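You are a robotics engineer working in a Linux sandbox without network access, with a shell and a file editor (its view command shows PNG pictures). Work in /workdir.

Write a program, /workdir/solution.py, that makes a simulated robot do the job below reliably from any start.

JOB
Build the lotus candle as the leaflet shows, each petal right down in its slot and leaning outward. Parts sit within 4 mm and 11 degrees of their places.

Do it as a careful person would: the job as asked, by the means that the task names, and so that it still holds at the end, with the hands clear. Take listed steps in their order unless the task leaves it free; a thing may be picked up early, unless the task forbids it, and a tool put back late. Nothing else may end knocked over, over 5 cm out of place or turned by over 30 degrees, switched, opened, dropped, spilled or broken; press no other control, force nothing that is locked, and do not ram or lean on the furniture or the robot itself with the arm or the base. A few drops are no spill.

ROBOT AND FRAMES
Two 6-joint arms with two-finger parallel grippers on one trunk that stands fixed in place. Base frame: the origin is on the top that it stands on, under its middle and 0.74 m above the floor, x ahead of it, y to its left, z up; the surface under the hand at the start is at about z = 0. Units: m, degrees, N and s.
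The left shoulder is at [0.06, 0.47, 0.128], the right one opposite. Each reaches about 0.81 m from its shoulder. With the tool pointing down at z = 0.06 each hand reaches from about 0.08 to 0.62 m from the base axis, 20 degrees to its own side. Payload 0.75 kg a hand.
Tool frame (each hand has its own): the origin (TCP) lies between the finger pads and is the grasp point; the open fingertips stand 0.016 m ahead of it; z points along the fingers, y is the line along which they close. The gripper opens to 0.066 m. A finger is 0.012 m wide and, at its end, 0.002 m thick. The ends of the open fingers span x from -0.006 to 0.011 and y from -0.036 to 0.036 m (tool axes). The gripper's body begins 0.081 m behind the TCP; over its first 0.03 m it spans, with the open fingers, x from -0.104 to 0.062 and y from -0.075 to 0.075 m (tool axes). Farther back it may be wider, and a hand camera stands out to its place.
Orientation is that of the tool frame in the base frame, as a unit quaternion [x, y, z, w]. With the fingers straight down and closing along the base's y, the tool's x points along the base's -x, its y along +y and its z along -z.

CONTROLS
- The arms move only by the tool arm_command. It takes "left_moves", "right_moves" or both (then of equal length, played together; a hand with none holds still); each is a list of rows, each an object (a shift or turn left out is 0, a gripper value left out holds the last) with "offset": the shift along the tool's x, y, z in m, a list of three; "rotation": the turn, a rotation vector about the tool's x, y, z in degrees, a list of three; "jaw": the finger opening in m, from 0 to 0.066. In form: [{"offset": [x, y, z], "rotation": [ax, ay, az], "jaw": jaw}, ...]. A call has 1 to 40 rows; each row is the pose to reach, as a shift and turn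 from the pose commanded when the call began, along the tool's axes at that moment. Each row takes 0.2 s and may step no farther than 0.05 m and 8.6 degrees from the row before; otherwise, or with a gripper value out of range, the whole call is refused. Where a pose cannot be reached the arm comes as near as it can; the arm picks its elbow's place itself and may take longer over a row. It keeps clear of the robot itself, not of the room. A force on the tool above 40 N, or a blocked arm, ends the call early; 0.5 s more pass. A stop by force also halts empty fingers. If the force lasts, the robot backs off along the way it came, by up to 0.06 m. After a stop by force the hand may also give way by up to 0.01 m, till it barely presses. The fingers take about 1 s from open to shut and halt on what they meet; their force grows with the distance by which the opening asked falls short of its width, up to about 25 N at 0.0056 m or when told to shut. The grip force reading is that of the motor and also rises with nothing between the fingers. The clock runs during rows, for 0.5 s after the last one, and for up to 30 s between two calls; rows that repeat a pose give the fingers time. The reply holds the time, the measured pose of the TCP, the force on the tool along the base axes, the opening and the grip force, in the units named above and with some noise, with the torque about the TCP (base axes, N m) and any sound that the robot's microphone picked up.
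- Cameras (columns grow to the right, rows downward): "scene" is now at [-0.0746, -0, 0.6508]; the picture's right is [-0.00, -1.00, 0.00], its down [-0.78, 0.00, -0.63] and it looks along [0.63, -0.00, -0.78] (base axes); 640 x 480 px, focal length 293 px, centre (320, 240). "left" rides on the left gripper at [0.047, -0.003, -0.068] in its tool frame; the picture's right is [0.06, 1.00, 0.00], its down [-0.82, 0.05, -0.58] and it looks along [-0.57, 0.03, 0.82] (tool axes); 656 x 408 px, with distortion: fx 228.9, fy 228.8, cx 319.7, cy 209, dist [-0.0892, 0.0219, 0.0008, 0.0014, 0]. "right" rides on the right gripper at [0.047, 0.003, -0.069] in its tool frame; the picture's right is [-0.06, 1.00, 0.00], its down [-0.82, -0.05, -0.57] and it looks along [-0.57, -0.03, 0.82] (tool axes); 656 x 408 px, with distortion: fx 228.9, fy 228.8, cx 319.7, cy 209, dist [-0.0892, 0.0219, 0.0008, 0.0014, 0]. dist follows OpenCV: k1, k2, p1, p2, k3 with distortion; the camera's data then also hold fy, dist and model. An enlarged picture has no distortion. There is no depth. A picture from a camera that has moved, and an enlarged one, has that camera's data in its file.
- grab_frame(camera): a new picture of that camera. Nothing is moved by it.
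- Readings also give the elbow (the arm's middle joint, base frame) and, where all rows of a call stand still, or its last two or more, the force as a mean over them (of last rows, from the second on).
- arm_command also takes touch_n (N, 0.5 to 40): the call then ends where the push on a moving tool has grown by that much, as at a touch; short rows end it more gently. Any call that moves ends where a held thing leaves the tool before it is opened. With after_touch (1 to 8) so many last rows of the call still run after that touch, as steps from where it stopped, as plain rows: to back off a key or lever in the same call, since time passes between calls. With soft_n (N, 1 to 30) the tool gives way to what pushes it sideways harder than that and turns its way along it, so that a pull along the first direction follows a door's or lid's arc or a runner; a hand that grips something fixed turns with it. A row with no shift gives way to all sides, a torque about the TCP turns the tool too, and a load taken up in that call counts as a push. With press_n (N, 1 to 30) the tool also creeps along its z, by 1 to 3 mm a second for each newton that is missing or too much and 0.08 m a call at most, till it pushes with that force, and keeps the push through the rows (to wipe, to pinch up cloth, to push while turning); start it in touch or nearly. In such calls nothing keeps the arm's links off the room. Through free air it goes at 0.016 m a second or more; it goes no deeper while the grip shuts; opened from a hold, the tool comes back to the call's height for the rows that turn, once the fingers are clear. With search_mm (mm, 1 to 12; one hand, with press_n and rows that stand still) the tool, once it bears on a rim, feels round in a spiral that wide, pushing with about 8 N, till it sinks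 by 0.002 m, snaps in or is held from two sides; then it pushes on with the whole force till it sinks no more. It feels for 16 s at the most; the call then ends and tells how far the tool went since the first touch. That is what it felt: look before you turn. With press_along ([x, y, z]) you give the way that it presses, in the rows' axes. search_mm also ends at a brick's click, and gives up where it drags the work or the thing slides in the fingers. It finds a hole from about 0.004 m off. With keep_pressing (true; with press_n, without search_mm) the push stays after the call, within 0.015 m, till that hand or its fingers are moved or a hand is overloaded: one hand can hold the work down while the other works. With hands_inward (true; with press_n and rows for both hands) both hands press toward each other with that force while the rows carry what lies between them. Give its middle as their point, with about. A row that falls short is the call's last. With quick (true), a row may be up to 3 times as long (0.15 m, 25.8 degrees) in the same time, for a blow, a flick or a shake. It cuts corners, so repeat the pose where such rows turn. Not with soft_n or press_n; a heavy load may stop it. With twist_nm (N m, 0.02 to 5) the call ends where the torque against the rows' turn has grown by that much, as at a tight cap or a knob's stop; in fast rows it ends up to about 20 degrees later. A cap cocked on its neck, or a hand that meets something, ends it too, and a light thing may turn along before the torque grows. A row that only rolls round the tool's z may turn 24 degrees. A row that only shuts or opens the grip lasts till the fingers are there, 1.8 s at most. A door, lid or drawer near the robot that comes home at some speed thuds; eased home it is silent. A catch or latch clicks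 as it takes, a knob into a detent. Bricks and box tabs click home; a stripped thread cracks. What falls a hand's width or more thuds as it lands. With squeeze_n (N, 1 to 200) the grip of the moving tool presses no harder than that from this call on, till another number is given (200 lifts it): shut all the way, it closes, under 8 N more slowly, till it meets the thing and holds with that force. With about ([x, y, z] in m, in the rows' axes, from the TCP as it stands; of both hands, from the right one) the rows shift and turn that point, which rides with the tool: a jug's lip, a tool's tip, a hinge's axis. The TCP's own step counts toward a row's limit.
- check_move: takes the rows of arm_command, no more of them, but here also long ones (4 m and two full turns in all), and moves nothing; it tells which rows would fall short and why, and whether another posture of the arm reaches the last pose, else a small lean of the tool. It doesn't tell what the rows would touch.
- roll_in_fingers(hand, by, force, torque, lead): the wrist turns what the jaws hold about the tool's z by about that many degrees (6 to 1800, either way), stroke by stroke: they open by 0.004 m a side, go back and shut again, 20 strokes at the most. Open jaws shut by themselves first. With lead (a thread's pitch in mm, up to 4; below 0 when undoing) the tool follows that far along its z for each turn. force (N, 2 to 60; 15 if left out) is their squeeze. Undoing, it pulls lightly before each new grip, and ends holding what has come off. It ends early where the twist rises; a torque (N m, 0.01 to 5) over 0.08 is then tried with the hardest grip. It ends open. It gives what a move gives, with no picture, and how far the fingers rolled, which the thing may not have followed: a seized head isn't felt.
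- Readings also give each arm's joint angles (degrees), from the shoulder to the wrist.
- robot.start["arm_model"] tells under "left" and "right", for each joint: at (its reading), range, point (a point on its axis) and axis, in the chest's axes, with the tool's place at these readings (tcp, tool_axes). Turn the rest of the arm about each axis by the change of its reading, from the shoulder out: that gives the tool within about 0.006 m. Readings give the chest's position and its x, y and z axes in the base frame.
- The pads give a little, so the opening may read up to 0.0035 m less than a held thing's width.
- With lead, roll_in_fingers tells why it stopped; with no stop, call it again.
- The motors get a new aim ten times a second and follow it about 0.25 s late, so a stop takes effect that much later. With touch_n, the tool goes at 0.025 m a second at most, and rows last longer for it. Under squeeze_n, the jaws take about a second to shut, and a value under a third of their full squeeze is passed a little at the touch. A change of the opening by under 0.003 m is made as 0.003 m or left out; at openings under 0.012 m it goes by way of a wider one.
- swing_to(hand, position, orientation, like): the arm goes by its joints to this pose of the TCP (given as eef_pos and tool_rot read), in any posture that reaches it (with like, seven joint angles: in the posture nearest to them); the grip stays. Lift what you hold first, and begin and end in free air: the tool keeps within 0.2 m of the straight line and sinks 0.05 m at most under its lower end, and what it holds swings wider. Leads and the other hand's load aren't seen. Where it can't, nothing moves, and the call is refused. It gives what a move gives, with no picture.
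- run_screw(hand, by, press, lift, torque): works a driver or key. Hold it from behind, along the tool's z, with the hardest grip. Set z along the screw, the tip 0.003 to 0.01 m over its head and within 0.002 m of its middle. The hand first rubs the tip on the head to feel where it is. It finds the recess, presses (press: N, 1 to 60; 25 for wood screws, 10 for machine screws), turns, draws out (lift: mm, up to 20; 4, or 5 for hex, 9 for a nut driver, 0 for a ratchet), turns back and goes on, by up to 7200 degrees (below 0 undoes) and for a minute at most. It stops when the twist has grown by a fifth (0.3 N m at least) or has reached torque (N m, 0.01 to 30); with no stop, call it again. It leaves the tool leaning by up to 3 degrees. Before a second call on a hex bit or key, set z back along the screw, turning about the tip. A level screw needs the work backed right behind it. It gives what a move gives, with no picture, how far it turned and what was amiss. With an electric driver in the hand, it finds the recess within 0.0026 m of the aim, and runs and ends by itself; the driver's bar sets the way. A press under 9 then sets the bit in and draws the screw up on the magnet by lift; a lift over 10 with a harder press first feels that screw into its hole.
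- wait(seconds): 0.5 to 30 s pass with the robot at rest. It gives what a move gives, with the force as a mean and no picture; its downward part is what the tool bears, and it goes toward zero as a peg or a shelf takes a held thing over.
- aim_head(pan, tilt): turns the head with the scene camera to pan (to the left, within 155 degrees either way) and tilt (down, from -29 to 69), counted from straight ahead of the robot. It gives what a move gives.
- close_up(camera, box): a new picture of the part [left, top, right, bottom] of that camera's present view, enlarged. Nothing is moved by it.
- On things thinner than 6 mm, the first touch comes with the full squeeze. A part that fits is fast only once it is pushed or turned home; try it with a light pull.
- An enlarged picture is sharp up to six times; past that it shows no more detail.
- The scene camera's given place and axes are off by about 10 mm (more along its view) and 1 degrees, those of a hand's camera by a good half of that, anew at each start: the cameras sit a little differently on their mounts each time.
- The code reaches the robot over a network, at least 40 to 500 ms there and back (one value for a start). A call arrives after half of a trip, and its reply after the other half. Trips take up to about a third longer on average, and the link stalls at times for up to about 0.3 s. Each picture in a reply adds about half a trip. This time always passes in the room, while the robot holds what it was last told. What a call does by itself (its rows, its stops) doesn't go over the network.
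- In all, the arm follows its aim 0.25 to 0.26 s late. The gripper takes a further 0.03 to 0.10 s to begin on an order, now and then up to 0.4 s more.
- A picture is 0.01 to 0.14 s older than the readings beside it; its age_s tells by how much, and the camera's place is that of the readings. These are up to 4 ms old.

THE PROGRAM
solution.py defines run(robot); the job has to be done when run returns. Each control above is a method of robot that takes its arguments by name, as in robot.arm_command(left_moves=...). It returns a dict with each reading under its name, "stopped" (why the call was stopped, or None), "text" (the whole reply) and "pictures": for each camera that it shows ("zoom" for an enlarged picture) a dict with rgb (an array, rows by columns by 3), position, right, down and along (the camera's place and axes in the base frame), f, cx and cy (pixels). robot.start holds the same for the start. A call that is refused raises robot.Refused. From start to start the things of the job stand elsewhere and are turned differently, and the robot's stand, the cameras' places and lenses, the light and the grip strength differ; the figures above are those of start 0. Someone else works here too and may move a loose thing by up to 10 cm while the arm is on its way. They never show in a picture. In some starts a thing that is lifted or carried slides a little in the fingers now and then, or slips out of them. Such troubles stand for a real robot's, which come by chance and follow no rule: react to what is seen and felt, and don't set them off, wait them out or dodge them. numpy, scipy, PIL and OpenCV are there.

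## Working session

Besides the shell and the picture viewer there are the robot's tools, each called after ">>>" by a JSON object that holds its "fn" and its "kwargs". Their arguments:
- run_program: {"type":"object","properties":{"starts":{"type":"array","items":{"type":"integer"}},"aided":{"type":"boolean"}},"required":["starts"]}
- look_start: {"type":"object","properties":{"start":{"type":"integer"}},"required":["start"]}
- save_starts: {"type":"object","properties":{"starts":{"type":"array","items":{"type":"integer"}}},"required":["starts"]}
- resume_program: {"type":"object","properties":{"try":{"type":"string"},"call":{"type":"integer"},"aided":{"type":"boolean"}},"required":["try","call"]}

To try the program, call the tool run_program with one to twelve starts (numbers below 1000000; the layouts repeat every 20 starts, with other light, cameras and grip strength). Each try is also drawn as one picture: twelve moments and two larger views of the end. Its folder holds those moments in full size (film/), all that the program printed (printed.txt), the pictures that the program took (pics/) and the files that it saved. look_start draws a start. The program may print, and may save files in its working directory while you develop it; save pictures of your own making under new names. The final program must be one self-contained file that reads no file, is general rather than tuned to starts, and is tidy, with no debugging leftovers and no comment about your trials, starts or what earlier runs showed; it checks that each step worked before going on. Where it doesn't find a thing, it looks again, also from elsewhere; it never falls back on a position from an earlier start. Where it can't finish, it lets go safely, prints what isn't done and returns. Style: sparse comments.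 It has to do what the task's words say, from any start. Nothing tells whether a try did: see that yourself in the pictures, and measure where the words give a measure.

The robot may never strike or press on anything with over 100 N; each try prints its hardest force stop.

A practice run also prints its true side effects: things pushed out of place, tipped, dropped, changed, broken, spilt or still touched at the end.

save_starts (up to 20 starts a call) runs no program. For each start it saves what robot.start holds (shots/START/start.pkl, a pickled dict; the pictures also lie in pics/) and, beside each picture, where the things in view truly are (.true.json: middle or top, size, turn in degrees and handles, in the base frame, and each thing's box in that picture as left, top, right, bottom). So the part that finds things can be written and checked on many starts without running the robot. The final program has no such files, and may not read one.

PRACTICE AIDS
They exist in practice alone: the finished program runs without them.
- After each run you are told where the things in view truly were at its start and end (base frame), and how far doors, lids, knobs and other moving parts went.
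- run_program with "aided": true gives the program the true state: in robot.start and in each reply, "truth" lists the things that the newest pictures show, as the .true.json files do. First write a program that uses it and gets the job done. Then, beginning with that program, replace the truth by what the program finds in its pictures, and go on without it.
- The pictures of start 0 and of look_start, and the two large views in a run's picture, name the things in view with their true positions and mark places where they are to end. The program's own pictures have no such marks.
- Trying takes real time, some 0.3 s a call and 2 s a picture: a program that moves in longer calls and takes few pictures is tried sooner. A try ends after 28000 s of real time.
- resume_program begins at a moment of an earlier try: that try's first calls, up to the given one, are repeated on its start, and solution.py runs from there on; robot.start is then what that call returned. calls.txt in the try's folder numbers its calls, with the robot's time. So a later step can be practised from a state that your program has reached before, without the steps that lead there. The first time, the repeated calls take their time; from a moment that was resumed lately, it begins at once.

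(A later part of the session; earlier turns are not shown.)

```bash
cd /workdir/src && cat e4.py e5.py e6.py e6h.py e7.py; cd ..; cat lib.py scn.py t4.py mont.py
```

```text
import pickle
LOG=[]
DOWN=ry(math.pi)
def tool(p,yaw=0,pitch=0,roll=0):
    return shift(*p)@rz(yaw*DEG)@DOWN@ry(pitch*DEG)@rx(roll*DEG)
def shot(link,arm,box,tag=''):
    p=link.call('close_up',camera=arm.side,box=box)['pictures']['zoom']
    read=arm.read_for(p)
    v=View(p,arm.kin.forward(read+arm.offset)@arm.mount,arm.cast,read)
    LOG.append(dict(tag=tag,p=p,pose=v.pose,side=arm.side,read=read,tools={h:a.pose for h,a in ARMS.items()},cast=arm.cast,open={h:a.opening for h,a in ARMS.items()}))
    return v
def aim(arm,point,yaw,pitch,far):
    T=tool([0,0,0],yaw,pitch); C=T@arm.mount
    ray=C[:3,:3]@unit(np.array([0,-0.33,1]))
    return moved(T,np.array(point)-ray*far-C[:3,3])
def go(arm,T,pace=1):
    q=arm.solve(T)
    if q is None: print('no ik',T[:3,3]); return False
    arm.follow([q],pace=pace); return True
def views(arm,point,count,far,low,seed=0):
    rng=np.random.default_rng(seed);C=[]
    for i in range(3000):
        lean=to_pose(np.r_[0,0,0,rng.uniform(-35,35,2)*DEG,0]); T=lean@tool([0,0,0],rng.uniform(-180,180)); Cm=T@arm.mount
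        ray=Cm[:3,:3]@unit(np.array([0,-0.33,1])); T=moved(T,np.array(point)-ray*rng.uniform(*far)-Cm[:3,3])
        q=arm.solve(T,5*DEG);B=apply(T,[[x,y,z] for x in(-.105,.062) for y in(-.075,.075) for z in(-.08,-.14)])
        if q is None or ray[2]>-.55 or T[2,3]<low or B[:,2].min()<.10 or B[:,0].max()>.5: continue
        C.append((q,T))
    if not C: print('no views',point); return []
    Q=np.array([c[0] for c in C])*[1,1,1,1.5,1.5,.7];idx=[0]
    while len(idx)<count: idx.append(np.min([np.linalg.norm(Q-Q[i],axis=1) for i in idx],0).argmax())
    return [C[i][1] for i in sorted(idx,key=lambda i:Q[i,5])]
def via(arm,T):
    a=arm.q;b=arm.solve(T)
    for up in(0,.03,.06):
        path=[a+(b-a)*s for s in np.linspace(0,1,12)[1:]]
        if min(arm.kin.forward(q)[2,3] for q in path)>.095 : break
        mid=(a+b)/2;mid[1]-=12*DEG; arm.follow([mid]); a=arm.q
    arm.follow([b])
def report(arm,T):
    d=T[:3,3]-arm.pose[:3,3]; return d*1e3
ARMS={}
def setup(robot,sides=('left','right')):
    np.set_printoptions(precision=2,suppress=True,linewidth=200,sign=' ',floatmode='fixed')
    link=Link(robot); ARMS.update({h:Arm(link,h) for h in('left','right')}); arms=ARMS
    b=[t for t in robot.start['truth'] if t['name']=='lotus base'][0]
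    cal=Calibration(arms,shift(*b['centre'][:2])@rz((b['yaw']+90)*DEG)); model=BaseModel()
    for h,sg in(('left',1),('right',-1)): arms[h].swing(arms[h].solve(tool([0.25,sg*0.42,0.22])))
    for h in sides:
        sg=1 if h=='left' else -1
        arm=arms[h]
        for n,T in enumerate(views(arm,cal.base[:3,3]+[0,0,.04],8,(.15,.24),.11)):
            via(arm,T)
            v=shot(link,arm,[100,0,556,284],'cal'); t=time.time()
            if n==0:
                v.cast=arm.cast=rough_cast(LOG[-1]['p']['rgb'])
            tries=[slide(model,v,cal.base@rz(a*DEG),35 if n<3 else 8) for a in ((-8,-4,0,4,8) if n<3 else (0,))]
            P,s=max(tries,key=lambda t:t[1])
            fit=align(model,[v],P,Prior(P,20,6),[8,6,6,5,4,3,2,1,.6,.4] if n<2 else [4,3,2,1,.6,.4])
            e=to_vector(inv(cal.base)@fit.pose); t1=time.time()
            if n==0: arm.cast=model.colour_cast(v,fit.pose)
            if fit.score>.5: cal.add(arm,v,fit)
            if 0:print(h,n,round(s,2),round(fit.score,2),fit.count,e[:3]*1e3,e[3:]/DEG,arm.offset/DEG,round(t1-t,2),round(time.time()-t1,2))
        go(arm,tool([0.25,sg*0.42,0.22]))
    return link,arms,cal,model
def dump(arms,cal,robot):
    pickle.dump(dict(log=LOG,start=robot.start,base=cal.base,offset={h:a.offset for h,a in arms.items()},mount={h:a.mount for h,a in arms.items()}),open('log.pkl','wb'))

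def box_at(arm,point,r):
    P=apply(inv(arm.pose@arm.mount),point); x=P[:2]/P[2]; r2=x@x; x=x*(1-.0892*r2+.0219*r2*r2)
    u=x*228.9+[319.7,209]; h=min(max(r/P[2]*229,36),200); w=h*656/408
    l=np.clip(u[0]-w,0,656-2*w);t=np.clip(u[1]-h,0,408-2*h)
    return [int(l),int(t),int(l+2*w),int(t+2*h)]
def look(link,arm,point,r,tag):
    v=shot(link,arm,box_at(arm,point,r),tag)
    dark=(v.rgb.max(2)<62)&(np.ptp(v.rgb,axis=2)<9)
    v.covered=cv2.dilate(cv2.morphologyEx(dark.astype(np.uint8),cv2.MORPH_OPEN,np.ones((25,25))),np.ones((9,9)))
    return v
def show(T):
    return np.round(T[:3,3]*1e3,1),np.round(Rotation.from_matrix(T[:3,:3]).as_euler('ZYX')/DEG,1)
def observer(arm,point,far):
    rng=np.random.default_rng(1);best=None;sg=1 if arm.side=='right' else -1
    for i in range(4000):
        T=rz((sg*90+rng.uniform(-30,10)*sg)*DEG)@DOWN@ry(-rng.uniform(40,95)*DEG)@rz(rng.choice([0,math.pi]));Cm=T@arm.mount
        ray=Cm[:3,:3]@unit(np.array([0,-0.55,1])); T=moved(T,np.array(point)-ray*far-Cm[:3,3]);q=arm.solve(T,8*DEG)
        B=apply(T,[[x,y,z] for x in(-.105,.062) for y in(-.075,.075) for z in(-.08,-.14)])
        if q is None or B[:,2].min()<.1 or T[2,3]<.11: continue
        if best is None or abs(ray[2]+.1)<best[0]: best=(abs(ray[2]+.1),T)
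    return best[1]
def inspect(link,arm,other,at,r,far,tag,lift=0):
    go(arm,tool(at,-60*arm.kin.sign*-1))
    via(other,observer(other,np.array(at)+[0,0,lift],far))
    q=arm.q
    for a in np.linspace(-160,155,8):
        q[5]=a*DEG;arm.follow([q.copy()]);look(link,other,np.array(at)+[0,0,lift],r,tag)
    go(other,tool([0.25,.42*arm.kin.sign,0.22]))
def run(robot):
    link,arms,cal,model=setup(robot)
    try: main(link,arms,cal,model)
    finally: dump(arms,cal,robot)
def grip_on(m,alpha,depth):
    i=np.argmax(m.wide);c=(m.spine[i]+m.spine[i+1])/2
    return shift(*c)@ry(alpha*DEG)@DOWN@shift(z=-depth)
def reading(link,arm): 
    r=link.reading;return r[arm.side+'_opening'],r[arm.side+'_grasp_force'],r[arm.side+'_contact_force'],[l for l in r['text'].split('\n') if 'sound' in l or 'hear' in l]
def main(link,arms,cal,model):
    TR=[t for t in link.robot.start['truth'] if 'petal' in t['name']]
    inspect(link,arms['left'],arms['right'],[.3,.12,.16],.11,.27,'grip',.07)
    for h,kind,pt,slot in[('left','blue',[.287,.186],1),('right','pink',[.247,-.214],5),('right','white',[.381,-.21],3)]:
        arm=arms[h];other=arms['right' if h=='left' else 'left'];m=PetalModel(kind)
        t=min(TR,key=lambda t:norm(np.array(t['centre'][:2])-pt))
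        P=shift(*t['centre'])@rz((t['yaw']+90)*DEG)@ry(4*DEG)@shift(-t['size'][1]/2,0,-t['size'][2]/2)
        G=grip_on(m,-4,.005)
        via(arm,moved(P@G,[0,0,.07]))
        arm.follow(arm.line(moved(P@G,[0,0,.04])),jaw=2*m.wide.max()+.012)
        m.lowest=.015
        v=look(link,arm,apply(P,m.spine[6]),.035,'pre'+kind)
        f=align(m,[v],P,Prior(P,[5,5,.3],[.5,1,5]),[4,3,2,1,.6,.4]);print(kind,'pre',f.score,show(P),show(f.pose));P=f.pose
        arm.follow(arm.line(P@G),pace=.3)
        v=look(link,arm,apply(P,m.spine[6]),.035,'at'+kind)
        f=align(m,[v],P,Prior(P,[3,3,.3],[.5,1,5]),[2,1,.6,.4]);print('at',f.score,show(f.pose),report(arm,P@G))
        arm.send([arm.command]*2,[0.,0.]);print(reading(link,arm))
        arm.follow(arm.line(moved(arm.pose,[0,0,.05])),pace=.3);print(reading(link,arm))
        m.lowest=-1
        H=arm.pose@inv(G);v=look(link,arm,apply(H,m.spine[4]),.035,'held'+kind)
        f=align(m,[v],H,Prior(H,3,8,arm.pose),[4,3,2,1,.6,.4]);print('held',f.score,show(inv(H)@f.pose));G=inv(f.pose)@arm.pose
        inspect(link,arm,other,[.3,.03*-arm.kin.sign,.17],.042,.19,'side'+kind,-.01)
        S=cal.base@slot_pose(kind,slot)
        via(arm,moved(S@G,[0,0,.06]))
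        arm.follow(arm.line(moved(S@G,[0,0,.004])),pace=.4)
        for k in range(2):
            H=arm.pose@inv(G);v=look(link,arm,apply(H,m.spine[4]),.04,'above'+kind)
            f=align(m,[v],H,Prior(H,3,8,arm.pose),[2,1,.6,.4]);G=inv(f.pose)@arm.pose
            v.covered|=cv2.dilate(m.mask(v,f.pose),np.ones((9,9)))
            b=align(model,[v],cal.base,Prior(cal.base,1,.3),[2,1,.6,.4]);S=b.pose@slot_pose(kind,slot)
            print('above',f.score,b.score,b.count,show(inv(S)@f.pose),show(inv(cal.base)@b.pose))
            if k==0: arm.follow(arm.line(moved(S@G,[0,0,.002])))
        arm.follow(arm.line(moved(S@G,[0,0,-.012])),pace=.08);print(reading(link,arm),report(arm,moved(S@G,[0,0,-.012])))
        m.lowest=.014
        H=arm.pose@inv(G);v=look(link,arm,apply(H,m.spine[4]),.04,'in'+kind)
        f=align(m,[v],H,Prior(H,3,8,arm.pose),[2,1,.6,.4]);print('in',f.score,show(inv(S)@f.pose))
        arm.send([arm.command]*2,[2*m.wide.max()+.012]*2);print(reading(link,arm))
        arm.follow(arm.line(moved(arm.pose,[0,0,.04])),pace=.3)
        H=f.pose;v=look(link,arm,apply(H,m.spine[4]),.04,'left'+kind)
        f=align(m,[v],H,Prior(H,3,5),[3,2,1,.6,.4]);print('left',f.score,show(inv(S)@f.pose))
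        arm.follow(arm.line(moved(arm.pose,[0,0,.04])))
        via(arm,tool([0.25,-.42*arm.kin.sign,0.22]))

def finger_corners(opening, side):
    return np.array([[x, side * (opening / 2 / MM + y), z] for z, xs, ys in [(16, (-4, 8), (0, 2)), (-38, (-25, 21), (3.5, 24))] for x in xs for y in ys]) * MM
def look(link,arm,point,r,tag,front=False):
    v=shot(link,arm,box_at(arm,point,r),tag)
    for s in(1,-1):
        P=finger_corners(arm.opening,s); P=P[P[:,0]>0] if front else P
        cv2.fillConvexPoly(v.covered,cv2.convexHull(v.project(P,v.pose@inv(arm.mount)).astype(np.int32)),1)
    v.covered=cv2.dilate(v.covered,np.ones((5,5)))
    return v
def sh(T):
    return '[%.1f %.1f %.1f | y%.1f p%.1f r%.1f]'%(*(T[:3,3]*1e3),*(Rotation.from_matrix(T[:3,:3]).as_euler('ZYX')/DEG))
def shv(T):
    v=to_vector(T);return '[%.1f %.1f %.1f | %.1f %.1f %.1f]'%(*(v[:3]*1e3),*(v[3:]/DEG))
def waist(m): return (m.spine[8]+m.spine[9])/2
def grip(m,alpha,depth,yaw=0,roll=0):
    return shift(*waist(m))@rz(yaw*DEG)@rx(roll*DEG)@ry(alpha*DEG)@DOWN@shift(-.002,0,-depth)
def held(link,arm,m,G,tag,wide=False):
    m.lowest=-1;H=arm.pose@inv(G);v=look(link,arm,apply(H,m.spine[6]),.04,tag,True);C=shift(*waist(m))
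    fs=[align(m,[v],H@C@ry(a*DEG)@inv(C),Prior(H,3,20,H@C),[6,4,3,2,1,.6,.4]) for a in((-40,-20,0,20,40) if wide else (0,))]
    f=max(fs,key=lambda f:f.score)
    print(' ',tag,'%.2f'%f.score,shv(inv(H@C)@f.pose@C),arm.opening);return inv(f.pose)@arm.pose
def seen(link,arm,m,P,tag,prior,reach=(4,3,2,1,.6,.4)):
    v=look(link,arm,apply(P,m.spine[6]),.045,tag);f=align(m,[v],P,prior,reach);print(' ',tag,'%.2f'%f.score,sh(f.pose));return f.pose
def line(arm,T,pace=.4,**k):
    p=arm.line(T)
    if p is None: raise RuntimeError('no line')
    arm.follow(p,pace=pace,**k)
def jaw(arm,j,**k): arm.send([arm.command]*2,[j,j],**k)
def lying(m,x,y,yaw,pitch):
    T=shift(x,y)@rz(yaw*DEG)@ry(pitch*DEG)@shift(*-waist(m));return moved(T,[0,0,-apply(T,m.corners)[...,2].min()])
def main(link,arms,cal,model):
    TR=[t for t in link.robot.start['truth'] if 'petal' in t['name']]
    def standing(pt):
        t=min(TR,key=lambda t:norm(np.array(t['centre'][:2])-pt))
        P=shift(*t['centre'])@rz((t['yaw']+90)*DEG)@ry(4*DEG)@shift(.0025-t['size'][1]/2,0,-t['size'][2]/2);P[2,3]=.008;return P
    for h,kind,pt,spot,tent in[('left','blue',[.287,.186],(.17,.16),54),('right','pink',[.247,-.214],(.15,-.22),69)]:
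      try:
        arm=arms[h];m=PetalModel(kind);P=standing(pt);W=2*m.wide.max()+.014
        via(arm,moved(P@grip(m,0,.005),[0,0,.07]));jaw(arm,W)
        for yaw,roll in([(10,0),(20,0),(0,12),(0,24),(0,0)] if kind=='blue' else [(15,0),(0,15),(0,0)]):
            print(kind,'yaw',yaw,'roll',roll)
            G=grip(m,0,.007,yaw,roll);m.lowest=.013
            line(arm,moved(P@G,[0,0,.04]));P=seen(link,arm,m,P,'pre',Prior(P,[5,5,.3],[.5,1,5]))
            line(arm,P@G);G=inv(P)@arm.pose;jaw(arm,0.,squeeze_n=200);line(arm,moved(arm.pose,[0,0,.02]),.2)
            G=held(link,arm,m,G,'held')
            if not(yaw or roll): break
            link.call('wait',seconds=10);G=held(link,arm,m,G,'later')
            U=shift(*P[:3,3])@rz(heading(P))
            line(arm,moved(U@G,[0,0,.015]));line(arm,moved(U@G,[0,0,.001]),.1);jaw(arm,W);line(arm,moved(arm.pose,[0,0,.04]))
        line(arm,moved(arm.pose,[0,0,.07]))
        w=waist(m);lever=math.atan2(w[0],w[2]);reach=norm(w)
        for squeeze,by in((200,30),(6,-30),(12,30)):
            U=shift(*spot,0)@rz(-20*DEG*-arm.kin.sign)@ry(-lever)
            line(arm,moved(U@G,[0,0,.09]),.8);line(arm,moved(U@G,[0,0,.01]));jaw(arm,0.,squeeze_n=squeeze)
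            G=held(link,arm,m,G,'before')
            line(arm,moved(U@G,[0,0,-.002]),.1);C=moved(U,[0,0,-.002])@shift(*w)
            print('pivot',squeeze,by,link.reading[h+'_grasp_force'],report(arm,moved(U@G,[0,0,-.002])))
            q=arm.q;path=[]
            for a in np.linspace(0,by,8)[1:]: q=arm.kin.inverse(C@ry(a*DEG)@inv(C)@moved(U@G,[0,0,-.002]),q);path.append(q)
            arm.follow(path,pace=.4,learn=False);line(arm,moved(arm.pose,[0,0,.02]),.2)
            G=held(link,arm,m,shift(*w)@ry(by*DEG)@shift(*-w)@G,'after',True)
        jaw(arm,0.,squeeze_n=200)
        # lay down and pick again
        for pitch,tiltby in((tent,0),(tent,30)):
            U=lying(m,*spot,-20*-arm.kin.sign,pitch);T=U@G
            low=min(apply(T,finger_corners(.04,1))[:,2].min(),apply(T,[[-.104,0,-.096]])[0,2]);up=max(.002-low,.001);print('lay',low,tilt(T@DOWN)/DEG)
            line(arm,moved(T,[0,0,.05]));line(arm,moved(T,[0,0,up]),.2);jaw(arm,W);line(arm,moved(arm.pose,[0,0,.04]))
            G=grip(m,tiltby-pitch,0);G=inv(U)@moved(U@G,[0,0,.0005-apply(U@G,finger_corners(.04,1))[:,2].min()])
            line(arm,moved(U@G,[0,0,.035]));m.lowest=-1;U=seen(link,arm,m,U,'lies',Prior(U,[8,8,.3],[1,1,10]),(8,6,4,3,2,1,.6,.4))
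            c=apply(U,w);T=U@G;T=moved(T,c-apply(T,[.002,0,.016-c[2]/math.cos(tiltby*DEG)]));T=moved(T,[0,0,.0005-apply(T,finger_corners(.04,1))[:,2].min()])
            line(arm,T,.2);print('at',report(arm,T),apply(inv(arm.pose),c)*1e3);look(link,arm,c,.04,'low')
            G=inv(U)@arm.pose;jaw(arm,0.);line(arm,moved(arm.pose,[0,0,.04]),.2);G=held(link,arm,m,G,'picked',True)
        jaw(arm,W)
      except Exception as e: print('failed',repr(e))
      line(arm,moved(arm.pose,[0,0,.1]));via(arm,tool([0.25,-.42*arm.kin.sign,0.22]))

def box_at(arm,point,r):
    P=apply(inv(arm.pose@arm.mount),point); x=P[:2]/P[2]; r2=x@x; x=x*(1-.0892*r2+.0219*r2*r2)
    u=x*228.9+[319.7,209]; h=min(max(r/P[2]*229,36),200); w=h*656/408
    l=np.clip(u[0]-w,0,656-2*w);t=np.clip(u[1]-h,0,408-2*h)
    return [int(l),int(t),int(l+2*w),int(t+2*h)]
def run(robot):
    link,arms,cal,model=setup(robot)
    try: main(link,arms,cal,model)
    finally: dump(arms,cal,robot)
import pickle
def run(robot):
    link=Link(robot);arms={h:Arm(link,h) for h in('left','right')}
    for a in arms.values(): a.swing(np.array([0,-25,85,0,100,0])*DEG)
    out={'start':robot.start}
    z=lambda b:link.call('close_up',camera='scene',box=b)['pictures']['zoom']
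    out['two']=[z([x,y,x+320,y+240]) for y in(0,240) for x in(0,320)]
    b=[t for t in robot.start['truth'] if t['name']=='lotus base'][0]['centre'];p=robot.start['pictures']['scene']
    u=apply(inv(given_pose(p)),b);u=(u[:2]/u[2]*p['f']+[320,240]).astype(int)
    out['base']=z([int(u[0]-64),int(u[1]-48),int(u[0]+64),int(u[1]+48)])
    pickle.dump(out,open('log.pkl','wb'))
import sys,pickle
import numpy as np
np.set_printoptions(precision=2,suppress=True,linewidth=200)
def load(*names):
    g={}
    for n in names: exec(compile(open(f'/workdir/src/{n}.py').read(),f'src/{n}.py','exec'),g)
    return g
from lib import *
import glob
def mosaic(tiles):
    t=[p['rgb'] for p in tiles];p=dict(tiles[0]);p['rgb']=np.vstack([np.hstack(t[:2]),np.hstack(t[2:])]);return p
def scenes():
    for f in sorted(glob.glob('/workdir/runs/013*/log.pkl')):
        d=pickle.load(open(f,'rb'));yield int(f.split('start')[1].split('/')[0]),d
from scn import *
globals().update(load('geo','kin','view','base','shape','room','find'))
from mont import mont
for k,sh in SHAPES.items(): print(k,np.array(sh.flat)/DEG,np.array(sh.upright)/DEG,len(sh.cloud),len(sh.skin))
print(len(FINGER_POINTS),len(HAND_POINTS))
ims=[]
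for s,d in scenes():
    t0=time.time();p=mosaic(d['two']);v=View(p,given_pose(p),rough_cast(p['rgb']))
    b=[t for t in d['start']['truth'] if t['name']=='lotus base'][0];B=shift(*b['centre'][:2])@rz((b['yaw']+90)*DEG)
    z=View(d['base'],given_pose(d['base']),v.cast);m=BaseModel()
    c=spot_base(v);f=fit_base(m,z,shift(*c),range(-90,90,6),20);v.cast=m.colour_cast(z,f.pose);v.shares={}
    print(s,'base',round(f.score,2),(c-f.pose[:3,3])*1e3,round(heading(inv(B)@f.pose)/DEG,1),round(time.time()-t0,1))
    v.pose=B@inv(f.pose)@v.pose;room=Room([np.array([.06,y,0]) for y in(.47,-.47)]);room.base=B
    room.racks=find_racks(v);room.leaflet=find_leaflet(v,B);out=[];print(' ',len(room.racks),room.leaflet[:2,3],round(time.time()-t0,1))
    for k,sh in SHAPES.items():
        for part,sc in Finder(v,sh,room,[]).parts():
            room.parts.append(part);T=[t for t in d['start']['truth'] if 'petal' in t['name']]
            size=np.ptp(sh.corners,axis=(0,1));ctr=apply(part.pose,sh.corners.min((0,1))+size/2);t=min(T,key=lambda t:norm(t['centre']-ctr));e=norm(t['centre']-ctr)*1e3
            out.append('%s%s%.2f'%(k[0],'R' if part.racked else 'L',sc)+(' e%d'%e if e<30 else '')+('' if part.racked else ' t%d/%d'%(tilt(part.pose)/DEG,t['tilt'])))
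    print('  ',', '.join(out),round(time.time()-t0,1));pickle.dump(([(p.shape.kind,p.pose,p.racked) for p in room.parts],room.racks,room.leaflet,B),open(f'v/room{s}.pkl','wb'))
    im=p['rgb'].copy()
    for sh,P in[(RACK,r) for r in room.racks]+[(LEAFLET,room.leaflet)]+[(q.shape,q.pose) for q in room.parts]:
        cv2.drawContours(im,cv2.findContours(sh.mask(v,P),0,1)[0],-1,(255,255,0),1)
    ims.append(im[170:750,200:1100])
mont(ims,'v/a.png',2,.9)
import sys
from PIL import Image
def mont(files,out,cols=2,scale=1):
    ims=[Image.open(f).convert('RGB') if isinstance(f,str) else Image.fromarray(f) for f in files]
    if scale!=1: ims=[i.resize((int(i.width*scale),int(i.height*scale)),Image.LANCZOS) for i in ims]
    w=max(i.width for i in ims);h=max(i.height for i in ims)
    W=Image.new('RGB',(w*cols,h*((len(ims)+cols-1)//cols)))
    for k,i in enumerate(ims): W.paste(i,((k%cols)*w,(k//cols)*h))
    W.save(out)
if __name__=='__main__':
    mont(sys.argv[4:],sys.argv[1],int(sys.argv[2]),float(sys.argv[3]))
```

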